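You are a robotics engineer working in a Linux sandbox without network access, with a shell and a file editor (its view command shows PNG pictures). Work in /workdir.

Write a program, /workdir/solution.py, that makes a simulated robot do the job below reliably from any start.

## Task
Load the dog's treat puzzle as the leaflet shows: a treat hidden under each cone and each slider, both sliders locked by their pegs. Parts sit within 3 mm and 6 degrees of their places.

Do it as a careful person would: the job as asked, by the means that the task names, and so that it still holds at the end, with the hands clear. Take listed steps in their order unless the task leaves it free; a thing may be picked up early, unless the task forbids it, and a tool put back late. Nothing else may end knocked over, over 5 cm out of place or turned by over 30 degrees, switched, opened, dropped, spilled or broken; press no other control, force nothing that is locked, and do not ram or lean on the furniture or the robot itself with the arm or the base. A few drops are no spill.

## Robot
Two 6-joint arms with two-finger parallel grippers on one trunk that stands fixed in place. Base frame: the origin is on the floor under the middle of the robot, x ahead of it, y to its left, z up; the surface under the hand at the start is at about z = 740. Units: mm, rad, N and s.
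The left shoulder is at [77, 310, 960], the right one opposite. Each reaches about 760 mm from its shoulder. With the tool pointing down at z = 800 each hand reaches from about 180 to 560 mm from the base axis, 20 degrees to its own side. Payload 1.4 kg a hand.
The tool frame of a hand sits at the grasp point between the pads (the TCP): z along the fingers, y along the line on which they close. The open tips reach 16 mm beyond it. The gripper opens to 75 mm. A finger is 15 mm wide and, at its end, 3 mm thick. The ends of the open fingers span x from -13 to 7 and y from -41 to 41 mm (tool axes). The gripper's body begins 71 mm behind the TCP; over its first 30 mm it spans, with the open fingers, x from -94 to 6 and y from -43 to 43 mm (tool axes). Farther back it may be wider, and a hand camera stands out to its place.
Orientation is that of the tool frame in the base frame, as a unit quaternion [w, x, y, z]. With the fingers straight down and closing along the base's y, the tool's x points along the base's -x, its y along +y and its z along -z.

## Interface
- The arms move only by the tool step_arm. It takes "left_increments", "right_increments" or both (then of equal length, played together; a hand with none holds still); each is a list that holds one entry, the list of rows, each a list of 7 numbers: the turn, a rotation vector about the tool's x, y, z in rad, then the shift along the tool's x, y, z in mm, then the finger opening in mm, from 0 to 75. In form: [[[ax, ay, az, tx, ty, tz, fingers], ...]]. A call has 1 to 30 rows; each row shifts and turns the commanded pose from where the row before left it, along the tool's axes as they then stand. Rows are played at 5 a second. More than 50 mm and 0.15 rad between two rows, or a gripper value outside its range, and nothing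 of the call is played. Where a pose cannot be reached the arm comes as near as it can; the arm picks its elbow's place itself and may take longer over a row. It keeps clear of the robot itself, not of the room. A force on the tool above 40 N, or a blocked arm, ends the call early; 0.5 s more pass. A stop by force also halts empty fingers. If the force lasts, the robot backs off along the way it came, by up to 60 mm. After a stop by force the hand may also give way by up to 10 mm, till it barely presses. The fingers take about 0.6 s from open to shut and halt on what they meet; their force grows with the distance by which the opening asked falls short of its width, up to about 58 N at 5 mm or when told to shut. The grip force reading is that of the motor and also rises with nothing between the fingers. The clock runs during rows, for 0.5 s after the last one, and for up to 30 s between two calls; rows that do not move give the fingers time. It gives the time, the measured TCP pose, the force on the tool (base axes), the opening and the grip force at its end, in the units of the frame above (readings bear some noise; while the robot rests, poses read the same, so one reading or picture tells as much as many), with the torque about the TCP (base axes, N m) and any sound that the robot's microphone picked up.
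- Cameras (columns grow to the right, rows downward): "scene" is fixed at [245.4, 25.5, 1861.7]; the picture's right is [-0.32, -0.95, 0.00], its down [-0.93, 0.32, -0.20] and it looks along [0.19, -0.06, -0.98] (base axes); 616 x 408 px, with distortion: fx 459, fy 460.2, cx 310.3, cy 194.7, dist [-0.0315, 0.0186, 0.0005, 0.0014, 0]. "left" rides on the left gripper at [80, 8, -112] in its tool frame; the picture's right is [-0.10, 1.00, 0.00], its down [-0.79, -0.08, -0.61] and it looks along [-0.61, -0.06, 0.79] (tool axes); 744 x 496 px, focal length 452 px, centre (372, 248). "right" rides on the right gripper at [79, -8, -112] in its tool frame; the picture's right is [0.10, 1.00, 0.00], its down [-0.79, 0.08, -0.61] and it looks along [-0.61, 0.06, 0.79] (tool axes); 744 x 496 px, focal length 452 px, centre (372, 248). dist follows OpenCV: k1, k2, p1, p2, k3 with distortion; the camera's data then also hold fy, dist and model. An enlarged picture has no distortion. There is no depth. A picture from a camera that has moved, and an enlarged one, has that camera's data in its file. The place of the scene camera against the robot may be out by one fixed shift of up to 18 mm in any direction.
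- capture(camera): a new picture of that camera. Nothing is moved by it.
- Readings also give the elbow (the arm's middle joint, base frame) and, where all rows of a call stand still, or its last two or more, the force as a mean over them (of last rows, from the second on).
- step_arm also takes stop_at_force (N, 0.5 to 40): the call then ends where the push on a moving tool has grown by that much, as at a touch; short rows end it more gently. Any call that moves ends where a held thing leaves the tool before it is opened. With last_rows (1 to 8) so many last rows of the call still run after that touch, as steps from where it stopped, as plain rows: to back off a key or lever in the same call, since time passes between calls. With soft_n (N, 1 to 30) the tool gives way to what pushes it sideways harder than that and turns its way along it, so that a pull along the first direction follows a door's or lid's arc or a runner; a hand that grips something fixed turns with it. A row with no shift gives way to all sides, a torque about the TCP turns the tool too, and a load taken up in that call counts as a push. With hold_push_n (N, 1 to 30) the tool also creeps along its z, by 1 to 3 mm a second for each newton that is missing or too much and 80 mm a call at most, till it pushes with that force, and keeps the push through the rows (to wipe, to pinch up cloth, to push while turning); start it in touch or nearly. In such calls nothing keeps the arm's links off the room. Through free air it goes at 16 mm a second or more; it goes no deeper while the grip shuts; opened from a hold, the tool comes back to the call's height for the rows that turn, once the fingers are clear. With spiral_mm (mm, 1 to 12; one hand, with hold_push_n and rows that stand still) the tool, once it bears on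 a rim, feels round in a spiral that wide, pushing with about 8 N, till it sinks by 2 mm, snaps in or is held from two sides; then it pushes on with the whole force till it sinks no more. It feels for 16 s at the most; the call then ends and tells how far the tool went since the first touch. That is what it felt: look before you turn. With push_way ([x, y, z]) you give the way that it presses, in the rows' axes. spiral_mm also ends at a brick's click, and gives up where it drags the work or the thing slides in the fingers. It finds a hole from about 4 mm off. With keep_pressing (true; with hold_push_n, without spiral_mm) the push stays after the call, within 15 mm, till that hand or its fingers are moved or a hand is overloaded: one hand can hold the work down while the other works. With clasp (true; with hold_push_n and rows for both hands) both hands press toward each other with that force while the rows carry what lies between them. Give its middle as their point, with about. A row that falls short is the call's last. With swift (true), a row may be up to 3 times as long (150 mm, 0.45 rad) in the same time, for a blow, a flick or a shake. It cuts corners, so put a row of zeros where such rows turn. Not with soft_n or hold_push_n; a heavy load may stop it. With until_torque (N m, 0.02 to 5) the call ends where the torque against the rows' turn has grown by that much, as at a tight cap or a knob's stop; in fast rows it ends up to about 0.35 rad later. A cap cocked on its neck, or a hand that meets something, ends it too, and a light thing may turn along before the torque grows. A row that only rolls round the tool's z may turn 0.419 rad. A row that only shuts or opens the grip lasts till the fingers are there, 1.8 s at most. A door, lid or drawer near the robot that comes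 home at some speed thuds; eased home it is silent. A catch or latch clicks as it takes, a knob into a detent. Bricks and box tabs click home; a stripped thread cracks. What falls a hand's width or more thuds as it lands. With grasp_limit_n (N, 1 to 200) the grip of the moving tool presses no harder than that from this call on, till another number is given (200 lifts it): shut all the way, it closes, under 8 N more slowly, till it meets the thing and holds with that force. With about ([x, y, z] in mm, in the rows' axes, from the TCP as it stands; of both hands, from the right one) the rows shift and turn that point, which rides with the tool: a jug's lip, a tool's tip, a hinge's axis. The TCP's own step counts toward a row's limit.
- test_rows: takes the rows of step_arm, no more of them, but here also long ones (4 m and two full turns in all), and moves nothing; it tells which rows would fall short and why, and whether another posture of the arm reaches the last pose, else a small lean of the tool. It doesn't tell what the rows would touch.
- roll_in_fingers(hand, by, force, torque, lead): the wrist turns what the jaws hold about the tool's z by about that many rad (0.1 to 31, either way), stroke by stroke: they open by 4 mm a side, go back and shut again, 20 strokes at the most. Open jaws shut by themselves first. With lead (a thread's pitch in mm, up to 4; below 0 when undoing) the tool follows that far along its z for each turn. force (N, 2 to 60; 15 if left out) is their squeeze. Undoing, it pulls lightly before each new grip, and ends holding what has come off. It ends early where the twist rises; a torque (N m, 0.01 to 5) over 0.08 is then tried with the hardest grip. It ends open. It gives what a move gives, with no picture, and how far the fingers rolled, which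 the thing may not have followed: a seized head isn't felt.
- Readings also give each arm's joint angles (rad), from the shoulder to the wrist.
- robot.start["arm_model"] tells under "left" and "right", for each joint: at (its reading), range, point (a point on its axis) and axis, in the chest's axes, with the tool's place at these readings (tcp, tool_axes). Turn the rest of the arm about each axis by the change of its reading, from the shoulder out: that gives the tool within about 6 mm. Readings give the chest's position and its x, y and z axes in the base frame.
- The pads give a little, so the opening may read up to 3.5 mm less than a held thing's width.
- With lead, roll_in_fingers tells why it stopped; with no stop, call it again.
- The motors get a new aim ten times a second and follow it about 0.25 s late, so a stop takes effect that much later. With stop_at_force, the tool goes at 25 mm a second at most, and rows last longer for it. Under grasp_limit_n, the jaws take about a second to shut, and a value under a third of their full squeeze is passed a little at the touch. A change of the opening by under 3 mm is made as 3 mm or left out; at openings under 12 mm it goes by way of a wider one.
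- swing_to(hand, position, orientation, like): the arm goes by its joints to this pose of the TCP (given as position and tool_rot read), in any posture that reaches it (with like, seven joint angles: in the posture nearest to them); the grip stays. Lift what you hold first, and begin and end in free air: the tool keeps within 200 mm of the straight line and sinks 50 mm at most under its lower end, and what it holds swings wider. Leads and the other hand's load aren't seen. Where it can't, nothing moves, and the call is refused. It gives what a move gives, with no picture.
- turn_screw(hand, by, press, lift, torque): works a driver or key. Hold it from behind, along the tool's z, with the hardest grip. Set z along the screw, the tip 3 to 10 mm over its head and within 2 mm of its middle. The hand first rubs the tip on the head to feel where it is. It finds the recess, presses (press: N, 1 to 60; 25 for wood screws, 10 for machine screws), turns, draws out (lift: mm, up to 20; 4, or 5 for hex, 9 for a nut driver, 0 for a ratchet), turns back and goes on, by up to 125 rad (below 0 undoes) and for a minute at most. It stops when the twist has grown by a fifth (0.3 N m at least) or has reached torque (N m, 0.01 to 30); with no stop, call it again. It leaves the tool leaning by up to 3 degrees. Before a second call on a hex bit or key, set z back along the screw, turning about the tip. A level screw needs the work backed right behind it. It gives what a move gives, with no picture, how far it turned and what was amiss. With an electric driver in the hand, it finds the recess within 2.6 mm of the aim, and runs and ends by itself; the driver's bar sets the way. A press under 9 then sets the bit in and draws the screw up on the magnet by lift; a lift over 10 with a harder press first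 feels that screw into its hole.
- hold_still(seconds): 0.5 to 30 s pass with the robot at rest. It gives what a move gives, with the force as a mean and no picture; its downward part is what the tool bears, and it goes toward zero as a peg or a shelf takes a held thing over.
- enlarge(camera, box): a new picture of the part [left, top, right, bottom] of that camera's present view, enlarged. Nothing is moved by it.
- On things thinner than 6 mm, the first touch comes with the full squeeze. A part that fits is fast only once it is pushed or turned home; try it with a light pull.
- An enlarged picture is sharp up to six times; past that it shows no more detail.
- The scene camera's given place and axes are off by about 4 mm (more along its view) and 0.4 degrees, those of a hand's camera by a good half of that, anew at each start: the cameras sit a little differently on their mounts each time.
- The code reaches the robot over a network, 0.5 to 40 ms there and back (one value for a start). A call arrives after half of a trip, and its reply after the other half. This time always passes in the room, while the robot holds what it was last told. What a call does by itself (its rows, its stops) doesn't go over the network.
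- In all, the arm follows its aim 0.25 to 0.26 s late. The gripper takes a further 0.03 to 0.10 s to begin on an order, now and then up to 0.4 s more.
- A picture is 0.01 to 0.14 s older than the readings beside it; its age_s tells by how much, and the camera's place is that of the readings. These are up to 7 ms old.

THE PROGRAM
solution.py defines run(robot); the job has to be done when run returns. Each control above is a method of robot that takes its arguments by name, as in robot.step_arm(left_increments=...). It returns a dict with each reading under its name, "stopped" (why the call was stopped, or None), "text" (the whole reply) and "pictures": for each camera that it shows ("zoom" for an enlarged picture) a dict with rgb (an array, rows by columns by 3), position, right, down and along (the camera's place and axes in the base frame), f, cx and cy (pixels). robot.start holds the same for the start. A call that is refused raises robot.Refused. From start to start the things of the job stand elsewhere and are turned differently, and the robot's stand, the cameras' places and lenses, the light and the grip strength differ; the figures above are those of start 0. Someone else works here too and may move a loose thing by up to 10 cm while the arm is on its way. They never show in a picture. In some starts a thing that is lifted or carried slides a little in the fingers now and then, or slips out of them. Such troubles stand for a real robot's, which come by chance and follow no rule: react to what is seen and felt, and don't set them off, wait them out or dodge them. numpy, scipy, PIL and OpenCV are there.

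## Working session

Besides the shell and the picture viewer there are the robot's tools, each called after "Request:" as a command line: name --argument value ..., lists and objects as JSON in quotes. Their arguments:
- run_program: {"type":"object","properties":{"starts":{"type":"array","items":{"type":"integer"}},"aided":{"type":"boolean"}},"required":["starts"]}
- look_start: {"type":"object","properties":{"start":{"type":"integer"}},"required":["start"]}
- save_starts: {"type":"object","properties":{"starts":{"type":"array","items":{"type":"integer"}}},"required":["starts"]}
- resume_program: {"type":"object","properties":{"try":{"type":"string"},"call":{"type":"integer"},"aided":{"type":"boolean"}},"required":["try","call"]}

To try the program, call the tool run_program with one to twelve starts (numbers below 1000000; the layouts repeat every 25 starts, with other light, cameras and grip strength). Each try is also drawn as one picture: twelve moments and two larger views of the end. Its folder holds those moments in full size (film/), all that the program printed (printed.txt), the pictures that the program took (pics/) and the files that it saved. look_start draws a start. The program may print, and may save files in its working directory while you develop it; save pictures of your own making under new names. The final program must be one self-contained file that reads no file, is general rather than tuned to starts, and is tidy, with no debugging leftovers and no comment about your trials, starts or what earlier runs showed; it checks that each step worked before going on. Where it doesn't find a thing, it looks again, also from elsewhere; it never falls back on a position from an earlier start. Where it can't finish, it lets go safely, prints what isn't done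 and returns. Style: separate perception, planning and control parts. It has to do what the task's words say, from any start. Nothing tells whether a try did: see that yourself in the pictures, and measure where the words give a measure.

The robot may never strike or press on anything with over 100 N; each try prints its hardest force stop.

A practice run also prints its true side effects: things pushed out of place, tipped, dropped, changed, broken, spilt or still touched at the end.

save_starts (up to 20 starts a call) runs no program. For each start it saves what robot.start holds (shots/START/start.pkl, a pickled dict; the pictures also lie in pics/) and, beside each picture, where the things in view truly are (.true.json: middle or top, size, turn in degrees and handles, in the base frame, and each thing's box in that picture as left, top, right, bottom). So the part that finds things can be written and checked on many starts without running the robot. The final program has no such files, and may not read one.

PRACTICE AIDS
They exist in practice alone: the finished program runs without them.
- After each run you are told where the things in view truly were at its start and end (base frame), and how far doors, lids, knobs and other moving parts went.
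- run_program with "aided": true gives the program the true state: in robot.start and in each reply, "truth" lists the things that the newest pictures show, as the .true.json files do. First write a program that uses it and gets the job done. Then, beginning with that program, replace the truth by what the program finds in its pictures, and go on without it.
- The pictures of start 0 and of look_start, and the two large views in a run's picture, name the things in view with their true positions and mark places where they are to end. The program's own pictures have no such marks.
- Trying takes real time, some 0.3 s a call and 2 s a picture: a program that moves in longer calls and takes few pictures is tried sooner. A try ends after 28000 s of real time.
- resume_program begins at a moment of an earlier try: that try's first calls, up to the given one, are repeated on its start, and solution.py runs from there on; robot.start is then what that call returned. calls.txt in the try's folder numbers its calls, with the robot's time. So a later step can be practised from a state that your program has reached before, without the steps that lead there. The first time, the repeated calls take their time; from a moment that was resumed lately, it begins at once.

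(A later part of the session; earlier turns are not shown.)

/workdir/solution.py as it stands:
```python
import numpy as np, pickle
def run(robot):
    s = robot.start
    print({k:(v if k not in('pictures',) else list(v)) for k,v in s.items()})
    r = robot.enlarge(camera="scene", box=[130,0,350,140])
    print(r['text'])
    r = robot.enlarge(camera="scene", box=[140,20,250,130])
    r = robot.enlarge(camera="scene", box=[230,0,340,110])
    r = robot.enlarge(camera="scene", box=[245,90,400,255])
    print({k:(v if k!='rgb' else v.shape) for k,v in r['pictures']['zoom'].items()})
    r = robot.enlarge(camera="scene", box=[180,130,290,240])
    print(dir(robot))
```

View /workdir/runs/002_start0/pics/001_zoom.png

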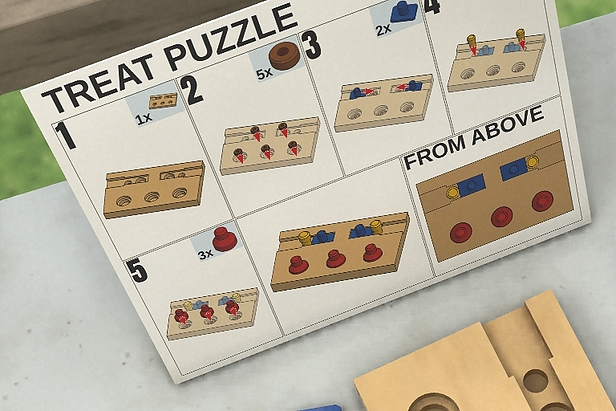

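View /workdir/runs/002_start0/pics/002_zoom.png

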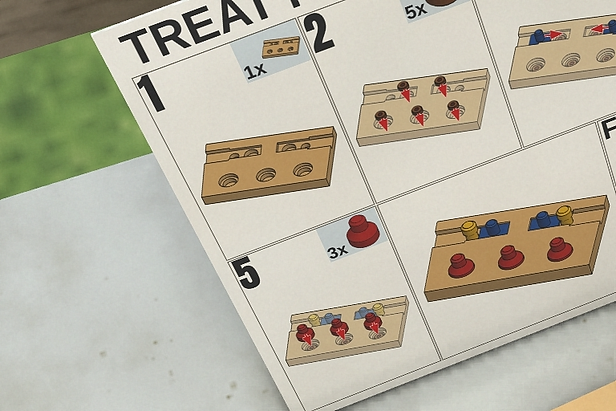

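View /workdir/runs/002_start0/pics/003_zoom.png

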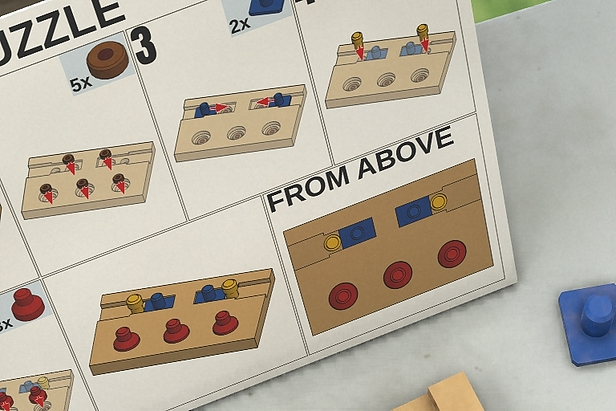

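View /workdir/runs/002_start0/pics/004_zoom.png

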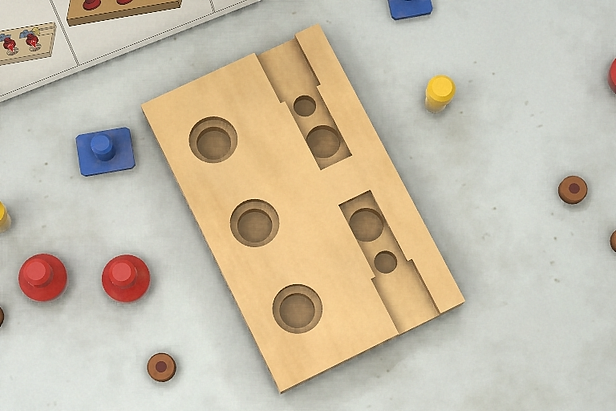

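View /workdir/runs/002_start0/pics/005_zoom.png

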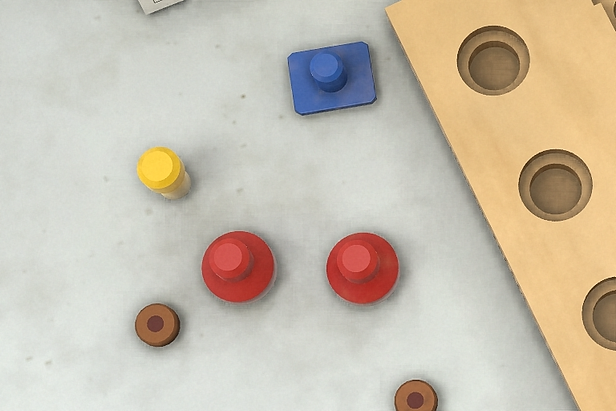

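View /workdir/runs/002_start0/film.png

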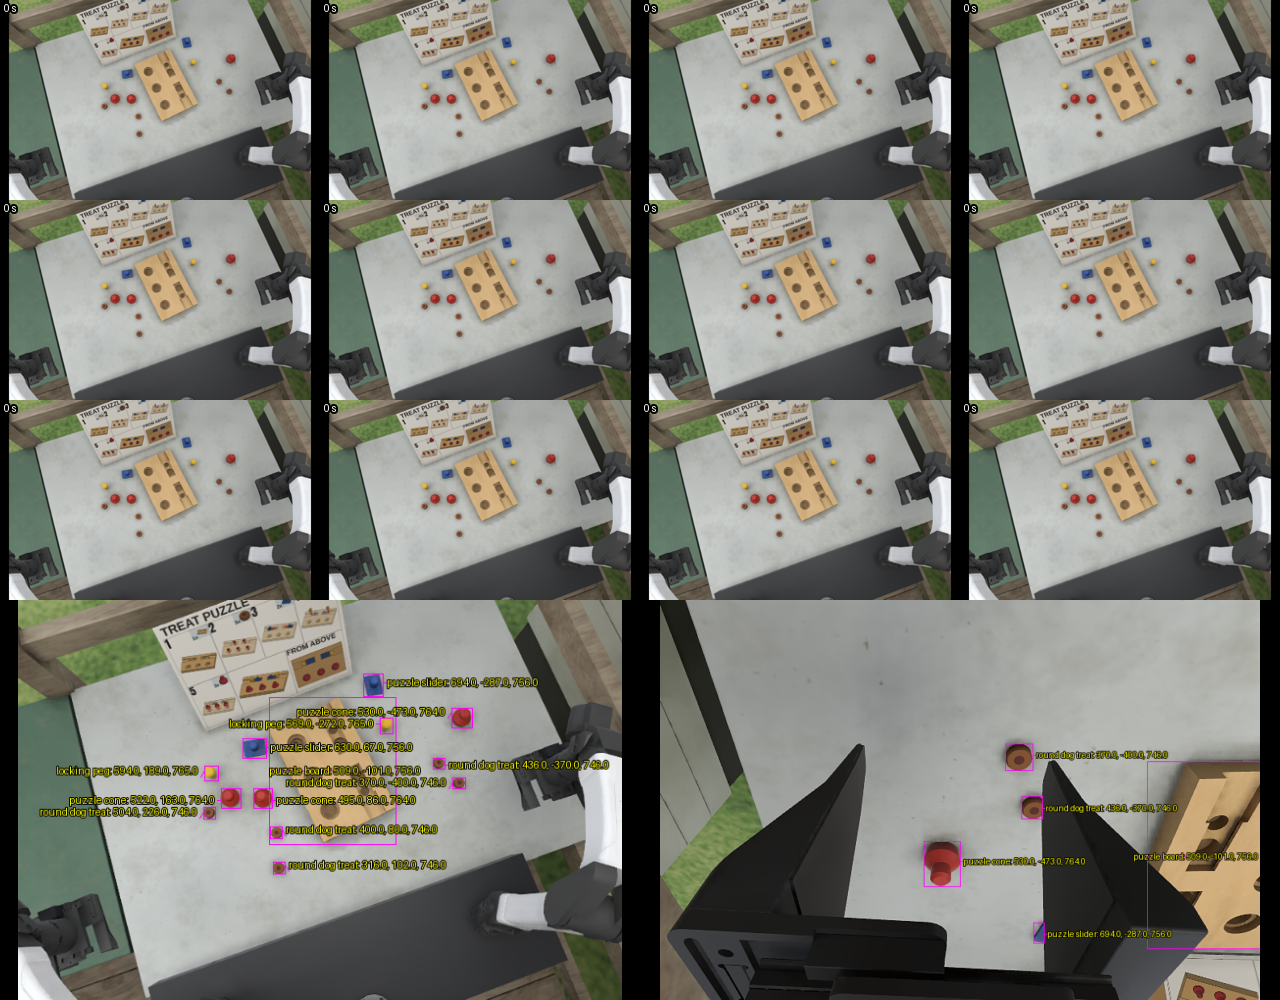

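```bash
cd /workdir; cat > /tmp/m.py <<'EOF'
import json, cv2, numpy as np, pickle
ims=[]
for s in range(12):
    im=cv2.imread(f'shots/{s}/pics/000_scene.png'); 
    print(s, im.shape)
    im=cv2.resize(im,(616,408)); cv2.putText(im,str(s),(5,25),0,1,(0,0,255),2); ims.append(im)
    t=json.load(open(f'shots/{s}/pics/000_scene.true.json'))['things']
    for x in t: print('  ',x['name'],x['centre'],x['size'],x['yaw'])
    print(open(f'shots/{s}/pics/000_scene.json').read())
cv2.imwrite('/tmp/a.png',np.vstack([np.hstack(ims[i*3:i*3+3]) for i in range(2)]))
cv2.imwrite('/tmp/b.png',np.vstack([np.hstack(ims[i*3:i*3+3]) for i in range(2,4)]))
EOF
python3 /tmp/m.py
```

```text
0 (408, 616, 3)
   puzzle board [509.0, -101.0, 756.0] [320.0, 200.0, 33.0] -173.0
   round dog treat [400.0, 80.0, 746.0] [28.0, 28.0, 12.0] 7.0
   round dog treat [316.0, 102.0, 746.0] [28.0, 28.0, 12.0] 156.0
   round dog treat [504.0, 226.0, 746.0] [28.0, 28.0, 12.0] 102.0
   round dog treat [436.0, -370.0, 746.0] [28.0, 28.0, 12.0] 73.0
   round dog treat [370.0, -400.0, 746.0] [28.0, 28.0, 12.0] 121.0
   puzzle cone [495.0, 86.0, 764.0] [48.0, 48.0, 48.0] 66.0
   puzzle cone [522.0, 163.0, 764.0] [48.0, 48.0, 48.0] -75.0
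   puzzle cone [530.0, -473.0, 764.0] [48.0, 48.0, 48.0] 51.0
   puzzle slider [630.0, 67.0, 756.0] [56.0, 44.0, 33.0] -99.0
   locking peg [594.0, 189.0, 765.0] [28.0, 28.0, 51.0] -15.0
   puzzle slider [694.0, -287.0, 756.0] [56.0, 44.0, 33.0] -8.0
   locking peg [569.0, -272.0, 765.0] [28.0, 28.0, 51.0] -97.0
{"position": [245.4, 25.5, 1861.7], "right": [-0.322, -0.9467, 0.0], "down": [-0.9274, 0.3154, -0.2012], "along": [0.1905, -0.0648, -0.9796], "f": 459.0, "cx": 310.3, "cy": 194.7, "fy": 460.2, "dist": [-0.0315, 0.0186, 0.0005, 0.0014, 0], "model": "radial", "age_s": 0.126}
1 (408, 616, 3)
   puzzle board [450.0, -116.0, 756.0] [320.0, 200.0, 33.0] -17.0
   round dog treat [422.0, 118.0, 746.0] [28.0, 28.0, 12.0] -89.0
   round dog treat [307.0, 76.0, 746.0] [28.0, 28.0, 12.0] -29.0
   round dog treat [365.0, 141.0, 746.0] [28.0, 28.0, 12.0] 57.0
   round dog treat [472.0, -309.0, 746.0] [28.0, 28.0, 12.0] 81.0
   round dog treat [383.0, -357.0, 746.0] [28.0, 28.0, 12.0] -41.0
   puzzle cone [506.0, 87.0, 764.0] [48.0, 48.0, 48.0] -71.0
   puzzle cone [499.0, 301.0, 764.0] [48.0, 48.0, 48.0] 8.0
   puzzle cone [593.0, -464.0, 764.0] [48.0, 48.0, 48.0] -143.0
   puzzle slider [588.0, 137.0, 756.0] [56.0, 44.0, 33.0] -147.0
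   locking peg [560.0, 218.0, 765.0] [28.0, 28.0, 51.0] -100.0
   puzzle slider [707.0, -344.0, 756.0] [56.0, 44.0, 33.0] -98.0
   locking peg [670.0, -271.0, 765.0] [28.0, 28.0, 51.0] -29.0
{"position": [76.4, 646.5, 1894.1], "right": [-0.8795, -0.4758, 0.0], "down": [-0.3853, 0.7121, -0.5869], "along": [0.2793, -0.5162, -0.8097], "f": 544.8, "cx": 310.3, "cy": 194.7, "fy": 546.2, "dist": [-0.0315, 0.0186, 0.0005, 0.0014, 0], "model": "radial", "age_s": 0.038}
2 (408, 616, 3)
   puzzle board [425.0, -155.0, 756.0] [320.0, 200.0, 33.0] -1.0
   round dog treat [342.0, -10.0, 746.0] [28.0, 28.0, 12.0] -68.0
   round dog treat [384.0, 99.0, 746.0] [28.0, 28.0, 12.0] 17.0
   round dog treat [465.0, 214.0, 746.0] [28.0, 28.0, 12.0] -79.0
   round dog treat [286.0, -310.0, 746.0] [28.0, 28.0, 12.0] -41.0
   round dog treat [496.0, -354.0, 746.0] [28.0, 28.0, 12.0] -54.0
   puzzle cone [485.0, 19.0, 764.0] [48.0, 48.0, 48.0] 107.0
   puzzle cone [641.0, 115.0, 764.0] [48.0, 48.0, 48.0] 65.0
   puzzle cone [460.0, -495.0, 764.0] [48.0, 48.0, 48.0] 33.0
   puzzle slider [718.0, 44.0, 756.0] [56.0, 44.0, 33.0] 4.0
   locking peg [727.0, 179.0, 765.0] [28.0, 28.0, 51.0] -6.0
   puzzle slider [646.0, -369.0, 756.0] [56.0, 44.0, 33.0] -48.0
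   locking peg [552.0, -317.0, 765.0] [28.0, 28.0, 51.0] -88.0
{"position": [-25.4, -1090.7, 1544.7], "right": [0.8673, -0.4978, 0.0], "down": [-0.271, -0.4721, -0.8389], "along": [0.4176, 0.7275, -0.5443], "f": 544.8, "cx": 310.3, "cy": 194.7, "fy": 546.2, "dist": [-0.0315, 0.0186, 0.0005, 0.0014, 0], "model": "radial", "age_s": 0.034}
3 (408, 616, 3)
   puzzle board [483.0, -124.0, 756.0] [320.0, 200.0, 33.0] -4.0
   round dog treat [369.0, 65.0, 746.0] [28.0, 28.0, 12.0] 120.0
   round dog treat [374.0, 185.0, 746.0] [28.0, 28.0, 12.0] -31.0
   round dog treat [464.0, -269.0, 746.0] [28.0, 28.0, 12.0] -84.0
   round dog treat [471.0, -451.0, 746.0] [28.0, 28.0, 12.0] 40.0
   puzzle cone [536.0, 105.0, 764.0] [48.0, 48.0, 48.0] -41.0
   puzzle cone [591.0, 253.0, 764.0] [48.0, 48.0, 48.0] -149.0
   puzzle cone [448.0, -331.0, 764.0] [48.0, 48.0, 48.0] -84.0
   puzzle slider [639.0, 85.0, 756.0] [56.0, 44.0, 33.0] 3.0
   locking peg [555.0, 326.0, 765.0] [28.0, 28.0, 51.0] 126.0
   puzzle slider [678.0, -317.0, 756.0] [56.0, 44.0, 33.0] 148.0
   locking peg [698.0, -222.0, 765.0] [28.0, 28.0, 51.0] -170.0
{"position": [259.5, -222.3, 1768.6], "right": [0.7509, -0.6604, 0.0], "down": [-0.6418, -0.7298, -0.2358], "along": [0.1557, 0.177, -0.9718], "f": 340.2, "cx": 310.3, "cy": 194.7, "fy": 341.0, "dist": [-0.0315, 0.0186, 0.0005, 0.0014, 0], "model": "radial", "age_s": 0.025}
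4 (408, 616, 3)
   puzzle board [500.0, -183.0, 756.0] [320.0, 200.0, 33.0] 175.0
   round dog treat [332.0, -33.0, 746.0] [28.0, 28.0, 12.0] 88.0
   round dog treat [368.0, 47.0, 746.0] [28.0, 28.0, 12.0] 174.0
   round dog treat [402.0, 227.0, 746.0] [28.0, 28.0, 12.0] 110.0
   round dog treat [492.0, -354.0, 746.0] [28.0, 28.0, 12.0] -71.0
   round dog treat [369.0, -443.0, 746.0] [28.0, 28.0, 12.0] 9.0
   puzzle cone [495.0, 6.0, 764.0] [48.0, 48.0, 48.0] -89.0
   puzzle cone [615.0, 169.0, 764.0] [48.0, 48.0, 48.0] -97.0
   puzzle cone [552.0, -574.0, 764.0] [48.0, 48.0, 48.0] -116.0
   puzzle slider [668.0, 46.0, 756.0] [56.0, 44.0, 33.0] 144.0
   locking peg [565.0, 100.0, 765.0] [28.0, 28.0, 51.0] 9.0
   puzzle slider [692.0, -447.0, 756.0] [56.0, 44.0, 33.0] -180.0
   locking peg [559.0, -391.0, 765.0] [28.0, 28.0, 51.0] -18.0
{"position": [108.2, 117.2, 1828.8], "right": [-0.5955, -0.8033, 0.0], "down": [-0.7637, 0.5661, -0.3103], "along": [0.2492, -0.1848, -0.9507], "f": 421.6, "cx": 310.3, "cy": 194.7, "fy": 422.7, "dist": [-0.0315, 0.0186, 0.0005, 0.0014, 0], "model": "radial", "age_s": 0.089}
5 (408, 616, 3)
   puzzle board [419.0, -113.0, 756.0] [320.0, 200.0, 33.0] -176.0
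   round dog treat [347.0, 39.0, 746.0] [28.0, 28.0, 12.0] 175.0
   round dog treat [431.0, 172.0, 746.0] [28.0, 28.0, 12.0] -67.0
   round dog treat [477.0, 260.0, 746.0] [28.0, 28.0, 12.0] 112.0
   round dog treat [352.0, -269.0, 746.0] [28.0, 28.0, 12.0] -36.0
   round dog treat [470.0, -485.0, 746.0] [28.0, 28.0, 12.0] 19.0
   puzzle cone [499.0, 123.0, 764.0] [48.0, 48.0, 48.0] 133.0
   puzzle cone [597.0, 276.0, 764.0] [48.0, 48.0, 48.0] -53.0
   puzzle cone [634.0, -461.0, 764.0] [48.0, 48.0, 48.0] 125.0
   puzzle slider [607.0, 109.0, 756.0] [56.0, 44.0, 33.0] 84.0
   locking peg [706.0, 203.0, 765.0] [28.0, 28.0, 51.0] -96.0
   puzzle slider [434.0, -274.0, 756.0] [56.0, 44.0, 33.0] -16.0
   locking peg [594.0, -303.0, 765.0] [28.0, 28.0, 51.0] -28.0
{"position": [208.8, 38.3, 1861.3], "right": [-0.0322, -0.9995, 0.0], "down": [-0.9774, 0.0314, -0.2089], "along": [0.2088, -0.0067, -0.9779], "f": 521.1, "cx": 310.3, "cy": 194.7, "fy": 522.4, "dist": [-0.0315, 0.0186, 0.0005, 0.0014, 0], "model": "radial", "age_s": 0.089}
6 (408, 616, 3)
   puzzle board [434.0, -164.0, 756.0] [320.0, 200.0, 33.0] 155.0
   round dog treat [311.0, 63.0, 746.0] [28.0, 28.0, 12.0] -94.0
   round dog treat [200.0, 61.0, 746.0] [28.0, 28.0, 12.0] 158.0
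   round dog treat [363.0, 208.0, 746.0] [28.0, 28.0, 12.0] -177.0
   round dog treat [426.0, -365.0, 746.0] [28.0, 28.0, 12.0] -74.0
   round dog treat [484.0, -492.0, 746.0] [28.0, 28.0, 12.0] 159.0
   puzzle cone [466.0, 64.0, 764.0] [48.0, 48.0, 48.0] 102.0
   puzzle cone [459.0, 175.0, 764.0] [48.0, 48.0, 48.0] 106.0
   puzzle cone [600.0, -481.0, 764.0] [48.0, 48.0, 48.0] 129.0
   puzzle slider [612.0, 57.0, 756.0] [56.0, 44.0, 33.0] -55.0
   locking peg [609.0, 220.0, 765.0] [28.0, 28.0, 51.0] 76.0
   puzzle slider [604.0, -381.0, 756.0] [56.0, 44.0, 33.0] 73.0
   locking peg [502.0, -371.0, 765.0] [28.0, 28.0, 51.0] -171.0
   flower block [365.0, 815.0, 749.0] [180.0, 115.0, 18.0] -90.0
{"position": [148.7, -325.0, 2185.2], "right": [0.6968, -0.7172, 0.0], "down": [-0.6889, -0.6693, -0.2782], "along": [0.1995, 0.1938, -0.9605], "f": 544.8, "cx": 310.3, "cy": 194.7, "fy": 546.2, "dist": [-0.0315, 0.0186, 0.0005, 0.0014, 0], "model": "radial", "age_s": 0.095}
7 (408, 616, 3)
   puzzle board [482.0, -205.0, 756.0] [320.0, 200.0, 33.0] 169.0
   round dog treat [419.0, 22.0, 746.0] [28.0, 28.0, 12.0] -39.0
   round dog treat [349.0, 51.0, 746.0] [28.0, 28.0, 12.0] -110.0
   round dog treat [437.0, 208.0, 746.0] [28.0, 28.0, 12.0] -31.0
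   round dog treat [387.0, -422.0, 746.0] [28.0, 28.0, 12.0] -109.0
   round dog treat [525.0, -476.0, 746.0] [28.0, 28.0, 12.0] -103.0
   puzzle cone [492.0, -28.0, 764.0] [48.0, 48.0, 48.0] -65.0
   puzzle cone [583.0, 126.0, 764.0] [48.0, 48.0, 48.0] 171.0
   puzzle cone [671.0, -555.0, 764.0] [48.0, 48.0, 48.0] 73.0
   puzzle slider [620.0, -20.0, 756.0] [56.0, 44.0, 33.0] 7.0
   locking peg [654.0, 124.0, 765.0] [28.0, 28.0, 51.0] -2.0
   puzzle slider [611.0, -463.0, 756.0] [56.0, 44.0, 33.0] -136.0
   locking peg [557.0, -375.0, 765.0] [28.0, 28.0, 51.0] -89.0
{"position": [33.1, -485.6, 2093.9], "right": [0.6326, -0.7744, 0.0], "down": [-0.7058, -0.5766, -0.4116], "along": [0.3188, 0.2604, -0.9114], "f": 544.8, "cx": 310.3, "cy": 194.7, "fy": 546.2, "dist": [-0.0315, 0.0186, 0.0005, 0.0014, 0], "model": "radial", "age_s": 0.057}
8 (408, 616, 3)
   puzzle board [535.0, -9.0, 756.0] [320.0, 200.0, 33.0] -94.0
   round dog treat [308.0, 106.0, 746.0] [28.0, 28.0, 12.0] 133.0
   round dog treat [292.0, 202.0, 746.0] [28.0, 28.0, 12.0] 90.0
   round dog treat [364.0, 341.0, 746.0] [28.0, 28.0, 12.0] -22.0
   round dog treat [422.0, -211.0, 746.0] [28.0, 28.0, 12.0] 154.0
   round dog treat [338.0, -261.0, 746.0] [28.0, 28.0, 12.0] -49.0
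   puzzle cone [377.0, 228.0, 764.0] [48.0, 48.0, 48.0] 18.0
   puzzle cone [550.0, 293.0, 764.0] [48.0, 48.0, 48.0] -60.0
   puzzle cone [453.0, -353.0, 764.0] [48.0, 48.0, 48.0] -99.0
   puzzle slider [697.0, 221.0, 756.0] [56.0, 44.0, 33.0] 107.0
   locking peg [651.0, 307.0, 765.0] [28.0, 28.0, 51.0] -162.0
   puzzle slider [612.0, -245.0, 756.0] [56.0, 44.0, 33.0] 50.0
   locking peg [526.0, -289.0, 765.0] [28.0, 28.0, 51.0] -132.0
{"position": [180.9, -231.4, 1754.5], "right": [0.7129, -0.7012, 0.0], "down": [-0.6383, -0.649, -0.414], "along": [0.2903, 0.2951, -0.9103], "f": 437.0, "cx": 310.3, "cy": 194.7, "fy": 438.2, "dist": [-0.0315, 0.0186, 0.0005, 0.0014, 0], "model": "radial", "age_s": 0.031}
9 (408, 616, 3)
   puzzle board [496.0, -104.0, 756.0] [320.0, 200.0, 33.0] 6.0
   round dog treat [491.0, 74.0, 746.0] [28.0, 28.0, 12.0] 129.0
   round dog treat [443.0, 142.0, 746.0] [28.0, 28.0, 12.0] -142.0
   round dog treat [290.0, 175.0, 746.0] [28.0, 28.0, 12.0] -98.0
   round dog treat [365.0, -258.0, 746.0] [28.0, 28.0, 12.0] -113.0
   round dog treat [430.0, -305.0, 746.0] [28.0, 28.0, 12.0] 157.0
   puzzle cone [530.0, 177.0, 764.0] [48.0, 48.0, 48.0] -71.0
   puzzle cone [507.0, 279.0, 764.0] [48.0, 48.0, 48.0] -155.0
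   puzzle cone [574.0, -428.0, 764.0] [48.0, 48.0, 48.0] 15.0
   puzzle slider [614.0, 75.0, 756.0] [56.0, 44.0, 33.0] -149.0
   locking peg [604.0, 253.0, 765.0] [28.0, 28.0, 51.0] -2.0
   puzzle slider [557.0, -313.0, 756.0] [56.0, 44.0, 33.0] 86.0
   locking peg [495.0, -257.0, 765.0] [28.0, 28.0, 51.0] 31.0
{"position": [218.2, -175.0, 1855.9], "right": [0.6946, -0.7194, 0.0], "down": [-0.6855, -0.6619, -0.3034], "along": [0.2183, 0.2107, -0.9529], "f": 536.4, "cx": 310.3, "cy": 194.7, "fy": 537.8, "dist": [-0.0315, 0.0186, 0.0005, 0.0014, 0], "model": "radial", "age_s": 0.129}
10 (408, 616, 3)
   puzzle board [619.0, -71.0, 756.0] [320.0, 200.0, 33.0] -91.0
   round dog treat [432.0, 181.0, 746.0] [28.0, 28.0, 12.0] -31.0
   round dog treat [596.0, 315.0, 746.0] [28.0, 28.0, 12.0] -59.0
   round dog treat [488.0, 220.0, 746.0] [28.0, 28.0, 12.0] 74.0
   round dog treat [364.0, -207.0, 746.0] [28.0, 28.0, 12.0] -64.0
   round dog treat [336.0, -288.0, 746.0] [28.0, 28.0, 12.0] -171.0
   puzzle cone [461.0, 76.0, 764.0] [48.0, 48.0, 48.0] 52.0
   puzzle cone [552.0, 220.0, 764.0] [48.0, 48.0, 48.0] -75.0
   puzzle cone [633.0, -306.0, 764.0] [48.0, 48.0, 48.0] -9.0
   puzzle slider [565.0, 141.0, 756.0] [56.0, 44.0, 33.0] 0.0
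   locking peg [739.0, 220.0, 765.0] [28.0, 28.0, 51.0] 104.0
   puzzle slider [730.0, -334.0, 756.0] [56.0, 44.0, 33.0] -94.0
   locking peg [506.0, -321.0, 765.0] [28.0, 28.0, 51.0] -73.0
{"position": [323.0, -153.5, 1830.6], "right": [0.6344, -0.773, 0.0], "down": [-0.7543, -0.6191, -0.2186], "along": [0.169, 0.1387, -0.9758], "f": 511.6, "cx": 310.3, "cy": 194.7, "fy": 513.0, "dist": [-0.0315, 0.0186, 0.0005, 0.0014, 0], "model": "radial", "age_s": 0.074}
11 (408, 616, 3)
   puzzle board [468.0, -167.0, 756.0] [320.0, 200.0, 33.0] 180.0
   round dog treat [347.0, 42.0, 746.0] [28.0, 28.0, 12.0] 41.0
   round dog treat [392.0, 127.0, 746.0] [28.0, 28.0, 12.0] -79.0
   round dog treat [325.0, 139.0, 746.0] [28.0, 28.0, 12.0] 168.0
   round dog treat [246.0, -204.0, 746.0] [28.0, 28.0, 12.0] -145.0
   round dog treat [372.0, -310.0, 746.0] [28.0, 28.0, 12.0] -96.0
   puzzle cone [476.0, 43.0, 764.0] [48.0, 48.0, 48.0] -63.0
   puzzle cone [499.0, 198.0, 764.0] [48.0, 48.0, 48.0] 157.0
   puzzle cone [440.0, -594.0, 764.0] [48.0, 48.0, 48.0] -146.0
   puzzle slider [560.0, 62.0, 756.0] [56.0, 44.0, 33.0] 31.0
   locking peg [650.0, 116.0, 765.0] [28.0, 28.0, 51.0] -116.0
   puzzle slider [640.0, -323.0, 756.0] [56.0, 44.0, 33.0] -157.0
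   locking peg [538.0, -314.0, 765.0] [28.0, 28.0, 51.0] -69.0
{"position": [50.6, -101.3, 2211.3], "right": [0.1347, -0.9909, 0.0], "down": [-0.9548, -0.1298, -0.2673], "along": [0.2649, 0.036, -0.9636], "f": 544.8, "cx": 310.3, "cy": 194.7, "fy": 546.2, "dist": [-0.0315, 0.0186, 0.0005, 0.0014, 0], "model": "radial", "age_s": 0.015}
```

View /tmp/a.png

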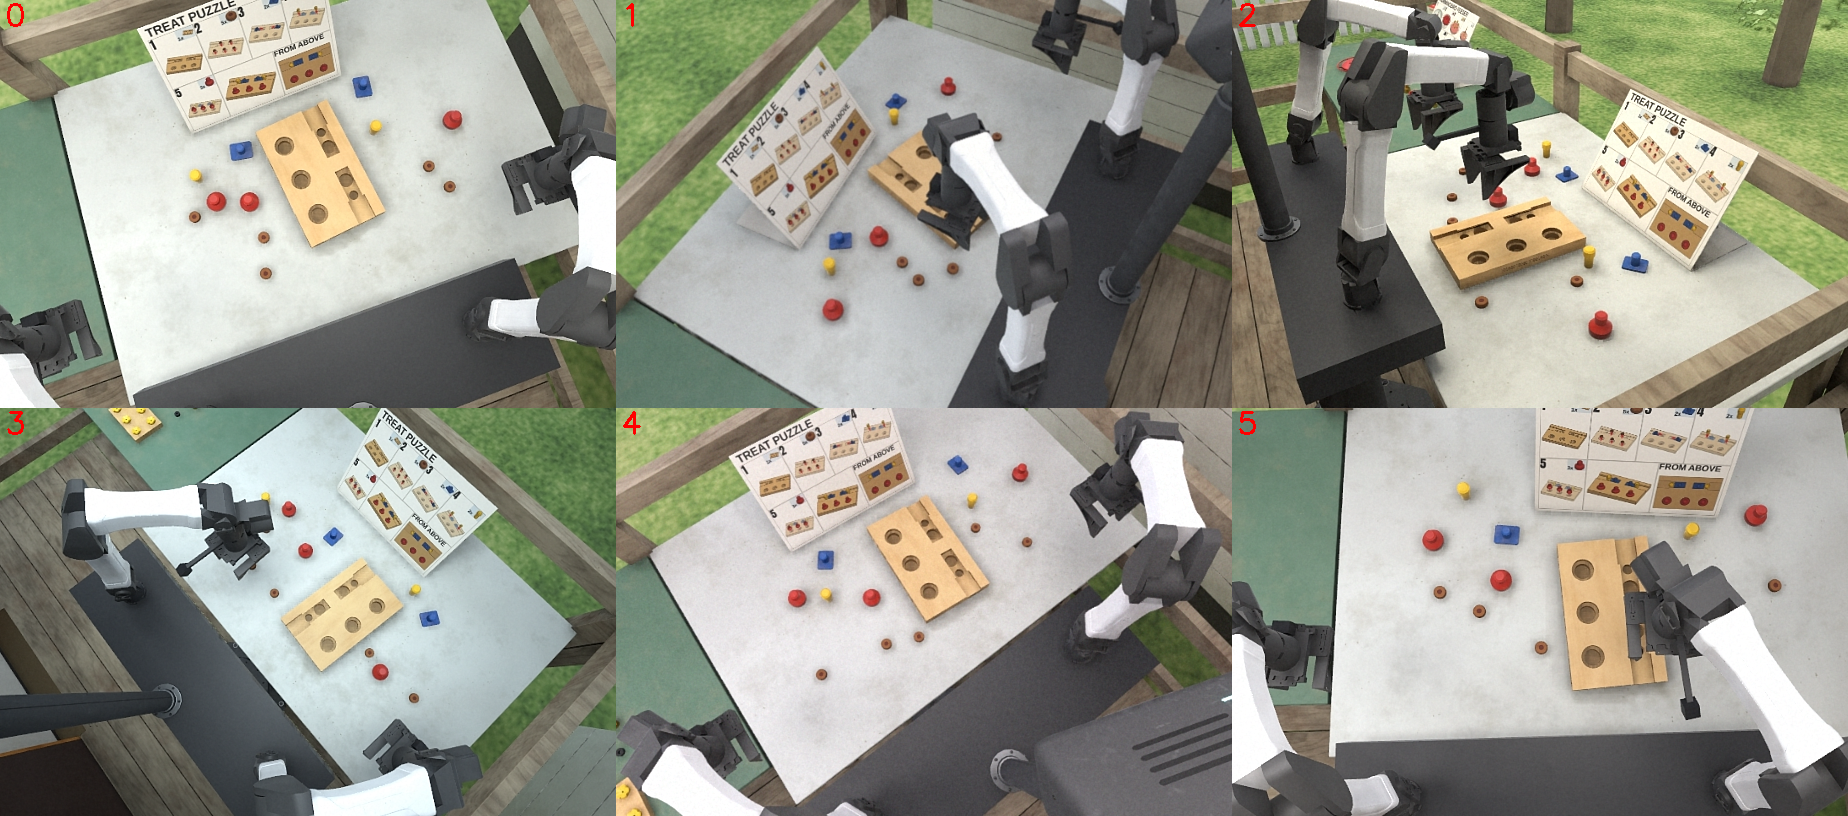

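View /tmp/b.png

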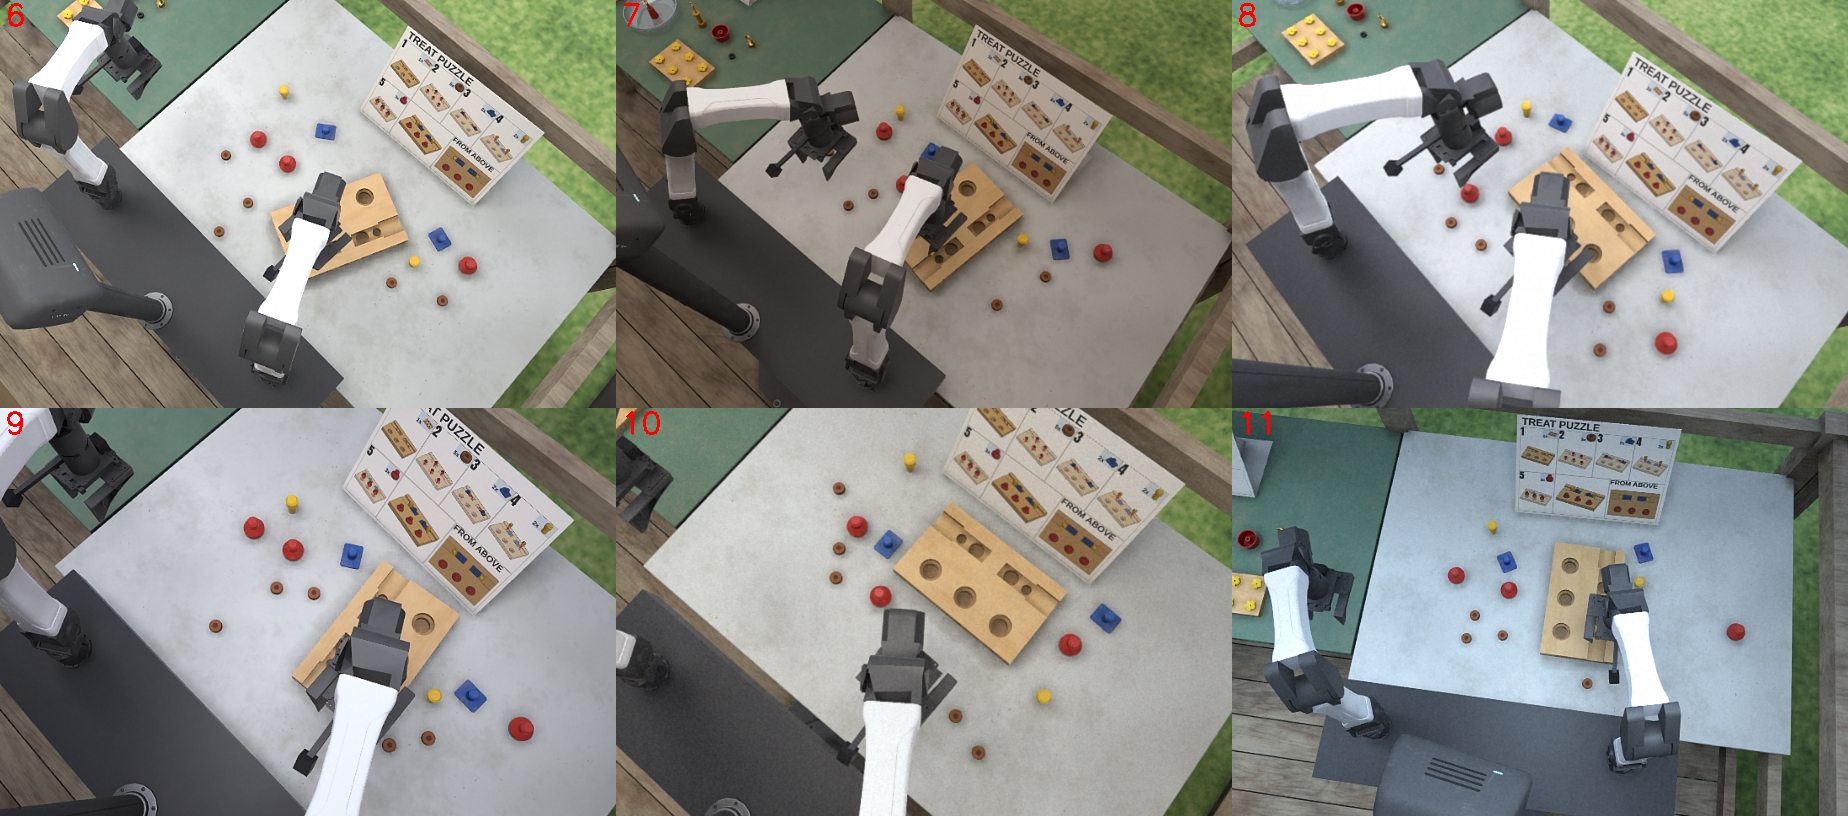

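```bash
cd /workdir; cat > /tmp/m.py <<'EOF'
import pickle, numpy as np
np.set_printoptions(precision=3,suppress=True,linewidth=160)
from scipy.spatial.transform import Rotation as Ro
for s in range(12):
    d=pickle.load(open(f'shots/{s}/start.pkl','rb'))
    print(s,d['chest position'],d['left_position'],d['left_tool_rot'],d['right_position'],d['right_tool_rot'])
    for h in ('left','right'):
        m=d['arm_model'][h]
        P=np.array(m['point']);A=np.array(m['axis']);at=np.array(m['at']);tcp=np.array(m['tcp']);R=np.array(m['tool_axes'])
        # bring to zero config
        for j in range(6,-1,-1):
            if np.linalg.norm(A[j])<.5: continue
            Q=Ro.from_rotvec(-A[j]/np.linalg.norm(A[j])*at[j]).as_matrix()
            for k in range(j+1,7):
                P[k]=P[j]+Q@(P[k]-P[j]);A[k]=Q@A[k]
            tcp=P[j]+Q@(tcp-P[j]);R=Q@R
        if s<2: print(h,'\n',np.hstack([P,A]),tcp,'\n',R)
        else: print('   ',h,tcp)
    print('   ',{k:(v['f'],v['rgb'].shape) for k,v in d['pictures'].items()})
print(d.keys())
print(d['pictures']['scene'].keys())
EOF
python3 /tmp/m.py
```

```text
0 [-0.1, -0.2, 960.0] [263.8, 454.1, 1002.8] [-0.001, -0.001, 1.0, 0.004] [255.6, -467.9, 967.4] [-0.001, 0.002, 1.0, -0.005]
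left 
 [[ 60.    300.    -40.9     0.      0.     -1.   ]
 [ 79.981 300.014   0.     -0.      1.      0.   ]
 [ 79.981 300.014   0.      0.      0.      0.   ]
 [ 79.945 299.983 264.02   -0.      1.     -0.   ]
 [ 19.982 299.96  509.058  -0.      1.     -0.   ]
 [-19.487 300.008 583.003  -1.     -0.      0.   ]
 [ 19.948 264.649 583.001  -0.      1.      0.   ]] [ 63.924 133.704 582.983] 
 [[ 1.     0.    -0.002]
 [-0.002 -0.    -1.   ]
 [-0.     1.    -0.   ]]
right 
 [[  60.    -300.     -40.9      0.       0.       1.   ]
 [  80.055 -299.983    0.       0.       1.       0.   ]
 [  80.055 -299.983    0.       0.       0.       0.   ]
 [  80.008 -300.021  263.957    0.       1.      -0.   ]
 [  19.992 -300.013  508.958    0.       1.      -0.   ]
 [ -19.5   -299.979  582.896    1.      -0.       0.   ]
 [  20.01  -264.618  582.936    0.       1.      -0.   ]] [  63.974 -133.6    582.86 ] 
 [[ 1.    -0.    -0.005]
 [ 0.005 -0.     1.   ]
 [-0.    -1.    -0.   ]]
    {'scene': (459.0, (408, 616, 3)), 'right': (452.2, (496, 744, 3)), 'left': (452.2, (496, 744, 3))}
1 [-0.1, 0.1, 960.0] [248.4, 111.4, 1021.7] [-0.002, 0.002, 1.0, -0.003] [253.8, -472.3, 994.5] [0.001, 0.001, 1.0, -0.006]
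left 
 [[ 60.    300.    -40.9     0.      0.     -1.   ]
 [ 80.053 299.973   0.     -0.      1.      0.   ]
 [ 80.053 299.973   0.      0.      0.      0.   ]
 [ 79.998 300.023 263.996  -0.      1.      0.   ]
 [ 19.976 299.969 509.025  -0.      1.     -0.   ]
 [-19.465 299.97  583.08   -1.     -0.      0.   ]
 [ 19.998 264.72  583.128  -0.      1.     -0.   ]] [ 64.029 133.694 583.128] 
 [[ 1.     0.    -0.006]
 [-0.006  0.    -1.   ]
 [-0.     1.     0.   ]]
right 
 [[  60.    -300.     -40.9      0.       0.       1.   ]
 [  80.006 -299.929    0.      -0.       1.       0.   ]
 [  80.006 -299.929    0.       0.       0.       0.   ]
 [  79.971 -300.033  264.041   -0.       1.      -0.   ]
 [  19.973 -300.001  509.038   -0.       1.       0.   ]
 [ -19.55  -300.022  583.064    1.       0.      -0.   ]
 [  19.916 -264.743  583.054    0.       1.      -0.   ]] [  63.966 -133.72   582.994] 
 [[ 1.     0.     0.004]
 [-0.004 -0.     1.   ]
 [ 0.    -1.    -0.   ]]
    {'scene': (544.8, (408, 616, 3)), 'right': (452.2, (496, 744, 3)), 'left': (452.2, (496, 744, 3))}
2 [-0.1, -0.0, 960.0] [320.1, 94.8, 968.4] [0.0, 0.002, 1.0, -0.003] [335.1, -208.9, 968.3] [0.001, -0.001, 1.0, 0.002]
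    left [ 63.872 133.736 582.947]
    right [  63.992 -133.581  583.015]
    {'scene': (544.8, (408, 616, 3)), 'right': (452.2, (496, 744, 3)), 'left': (452.2, (496, 744, 3))}
3 [0.0, -0.0, 959.9] [307.2, 130.6, 968.1] [0.0, 0.002, 1.0, -0.002] [259.1, -464.4, 968.4] [-0.002, 0.0, 1.0, -0.003]
    left [ 64.045 133.715 582.983]
    right [  64.081 -133.788  583.046]
    {'scene': (340.2, (408, 616, 3)), 'right': (452.2, (496, 744, 3)), 'left': (452.2, (496, 744, 3))}
4 [-0.0, -0.2, 960.0] [282.4, 429.1, 966.2] [0.001, -0.002, 1.0, 0.004] [233.8, -490.3, 998.5] [-0.002, 0.001, 1.0, -0.005]
    left [ 64.067 133.766 582.928]
    right [  63.981 -133.73   583.004]
    {'scene': (421.6, (408, 616, 3)), 'right': (452.2, (496, 744, 3)), 'left': (452.2, (496, 744, 3))}
5 [0.1, -0.1, 960.1] [261.2, 459.6, 965.9] [-0.004, -0.001, 1.0, 0.003] [294.3, -157.8, 1010.0] [0.0, -0.001, 1.0, 0.002]
    left [ 64.094 133.687 582.92 ]
    right [  63.968 -133.725  582.965]
    {'scene': (521.1, (408, 616, 3)), 'right': (452.2, (496, 744, 3)), 'left': (452.2, (496, 744, 3))}
6 [0.1, -0.1, 959.8] [279.4, 434.3, 967.1] [0.001, -0.002, 1.0, 0.005] [288.9, -167.9, 995.3] [0.0, -0.001, 1.0, 0.002]
    left [ 64.099 133.667 583.067]
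    right [  63.991 -133.74   583.025]
    {'scene': (544.8, (408, 616, 3)), 'right': (452.2, (496, 744, 3)), 'left': (452.2, (496, 744, 3))}
7 [0.1, -0.1, 959.8] [321.1, 93.3, 968.1] [0.002, 0.002, 1.0, 0.001] [335.1, -209.4, 968.3] [0.001, -0.001, 1.0, 0.003]
    left [ 63.823 133.696 583.003]
    right [  63.988 -133.618  583.013]
    {'scene': (544.8, (408, 616, 3)), 'right': (452.2, (496, 744, 3)), 'left': (452.2, (496, 744, 3))}
8 [0.1, 0.0, 960.0] [339.8, 201.8, 967.2] [0.0, 0.002, 1.0, 0.002] [320.1, -92.7, 967.5] [-0.002, -0.002, 1.0, -0.003]
    left [ 63.926 133.699 582.959]
    right [  64.004 -133.674  582.888]
    {'scene': (437.0, (408, 616, 3)), 'right': (452.2, (496, 744, 3)), 'left': (452.2, (496, 744, 3))}
9 [0.0, 0.1, 960.1] [263.7, 460.5, 966.8] [-0.001, -0.001, 1.0, 0.004] [297.1, -153.2, 1020.7] [0.002, -0.001, 1.0, 0.003]
    left [ 64.097 133.681 582.979]
    right [  63.957 -133.695  582.966]
    {'scene': (536.4, (408, 616, 3)), 'right': (452.2, (496, 744, 3)), 'left': (452.2, (496, 744, 3))}
10 [-0.1, 0.0, 960.0] [261.0, 458.2, 1023.0] [0.001, 0.0, 1.0, 0.005] [315.3, -109.7, 968.4] [-0.001, -0.002, 1.0, -0.003]
    left [ 64.09  133.725 583.058]
    right [  63.883 -133.696  583.058]
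    {'scene': (511.6, (408, 616, 3)), 'right': (452.2, (496, 744, 3)), 'left': (452.2, (496, 744, 3))}
11 [-0.1, -0.2, 960.0] [280.3, 431.7, 1003.1] [-0.001, 0.0, 1.0, 0.004] [318.5, -232.0, 968.4] [-0.003, 0.0, 1.0, 0.001]
    left [ 63.817 133.652 582.992]
    right [  64.071 -133.67   583.045]
    {'scene': (544.8, (408, 616, 3)), 'right': (452.2, (496, 744, 3)), 'left': (452.2, (496, 744, 3))}
dict_keys(['stopped', 'text', 'time_s', 'left_position', 'left_tool_rot', 'left_contact_force', 'left_wrist_torque', 'left_width', 'left_grasp_force', 'left_joint angles', 'left_elbow', 'right_position', 'right_tool_rot', 'right_contact_force', 'right_wrist_torque', 'right_width', 'right_grasp_force', 'right_joint angles', 'right_elbow', 'chest position', 'chest axes', 'pictures', 'arm_model'])
dict_keys(['position', 'right', 'down', 'along', 'f', 'cx', 'cy', 'fy', 'dist', 'model', 'age_s', 'rgb'])
```

```bash
mkdir -p /workdir/dev; cd /workdir; cat > dev/base.py <<'EOF'
import numpy as np, pickle, time, os
from scipy.spatial.transform import Rotation as Ro
np.set_printoptions(precision=2,suppress=True,linewidth=160)
def q2R(q): return Ro.from_quat([q[1],q[2],q[3],q[0]]).as_matrix()
def R2q(R):
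    q=Ro.from_matrix(R).as_quat(); return [q[3],q[0],q[1],q[2]]
def tool_R(yaw,tilt):
    c,s=np.cos(tilt),np.sin(tilt)
    return Ro.from_rotvec([0,0,yaw]).as_matrix()@np.array([[-c,0,s],[0,1,0],[-s,0,-c]])
class Arm:
    def __init__(s,robot,h,log):
        s.robot=robot;s.h=h;s.log=log;s.r=robot.start
        s.p,s.R=s.read(); s.w=75.
    def read(s):
        return np.array(s.r[s.h+'_position']),q2R(s.r[s.h+'_tool_rot'])
    def rows(s,p,R,step=30,astep=.12,w=None):
        p=np.array(p,float)
        rv=Ro.from_matrix(s.R.T@R).as_rotvec(); d=p-s.p
        n=max(1,int(np.ceil(max(np.linalg.norm(d)/step,np.linalg.norm(rv)/astep))))
        rows=[];Q=s.R
        if w is not None: s.w=w
        for i in range(n):
            rows.append(list(rv/n)+list(Q.T@d/n)+[s.w]); Q=Q@Ro.from_rotvec(rv/n).as_matrix()
        s.p,s.R=p,R
        return [[float(x) for x in r] for r in rows]
    def go(s,p,R,step=30,astep=.12,w=None,still=0,**kw):
        rows=s.rows(p,R,step,astep,w)+[[0,0,0,0,0,0,s.w]]*still
        t=time.time()
        while rows:
            s.r=s.robot.step_arm(**{s.h+'_increments':[rows[:30]]},**kw); rows=rows[30:]
        a,b=s.read()
        print(s.h,'cmd',s.p,'err',a-s.p,'rot',np.degrees(Ro.from_matrix(b@s.R.T).as_rotvec()),'F',s.r[s.h+'_contact_force'],'w',s.r[s.h+'_width'],s.r['stopped'],list(s.r.get('pictures',{})),'t',s.r['time_s'],round(time.time()-t,2))
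        s.log.append(('go',s.h,s.p.copy(),s.R.copy(),s.r))
        return s.r
EOF
cat dev/base.py > solution.py; cat >> solution.py <<'EOF'
def run(robot):
    print(os.getcwd(), os.path.exists('/workdir/dev/base.py'))
    log=[]
    a=Arm(robot,'right',log)
    r=a.go(a.p,a.R); print(r['text']); print(r.keys())
    for i in range(2): a.go(a.p,a.R)
    a.go([400,-200,900],tool_R(0,0))
    for i in range(2): a.go(a.p,a.R)
    t=time.time(); r=robot.capture(camera='right'); print(time.time()-t, r['text'], r.keys()); log.append(('cap',r))
    for d in ([2,0,0],[2,0,0],[2,0,0],[-2,0,0],[-2,0,0],[0,2,0],[0,2,0],[0,2,0],[0,-2,0],[0,-2,0],[0,0,2],[0,0,2],[0,0,2],[0,0,-2],[0,0,-2],[0,0,-2]):
        a.go(a.p+d,a.R)
    for p,y,t in (([480,-150,900],0,0),([480,-150,830],0,0),([560,-150,830],0,.5),([640,-150,850],.2,.7),([440,-100,830],1.2,0),([440,-100,830],-.6,0)):
        a.go(p,tool_R(y,t)); r=robot.capture(camera='right'); log.append(('cap',r))
    r=robot.test_rows(right_increments=[[[0,0,0,-400,0,0,75]]]); print(r)
    pickle.dump(log,open('log.pkl','wb'))
EOF
```

```text
(no output)
```

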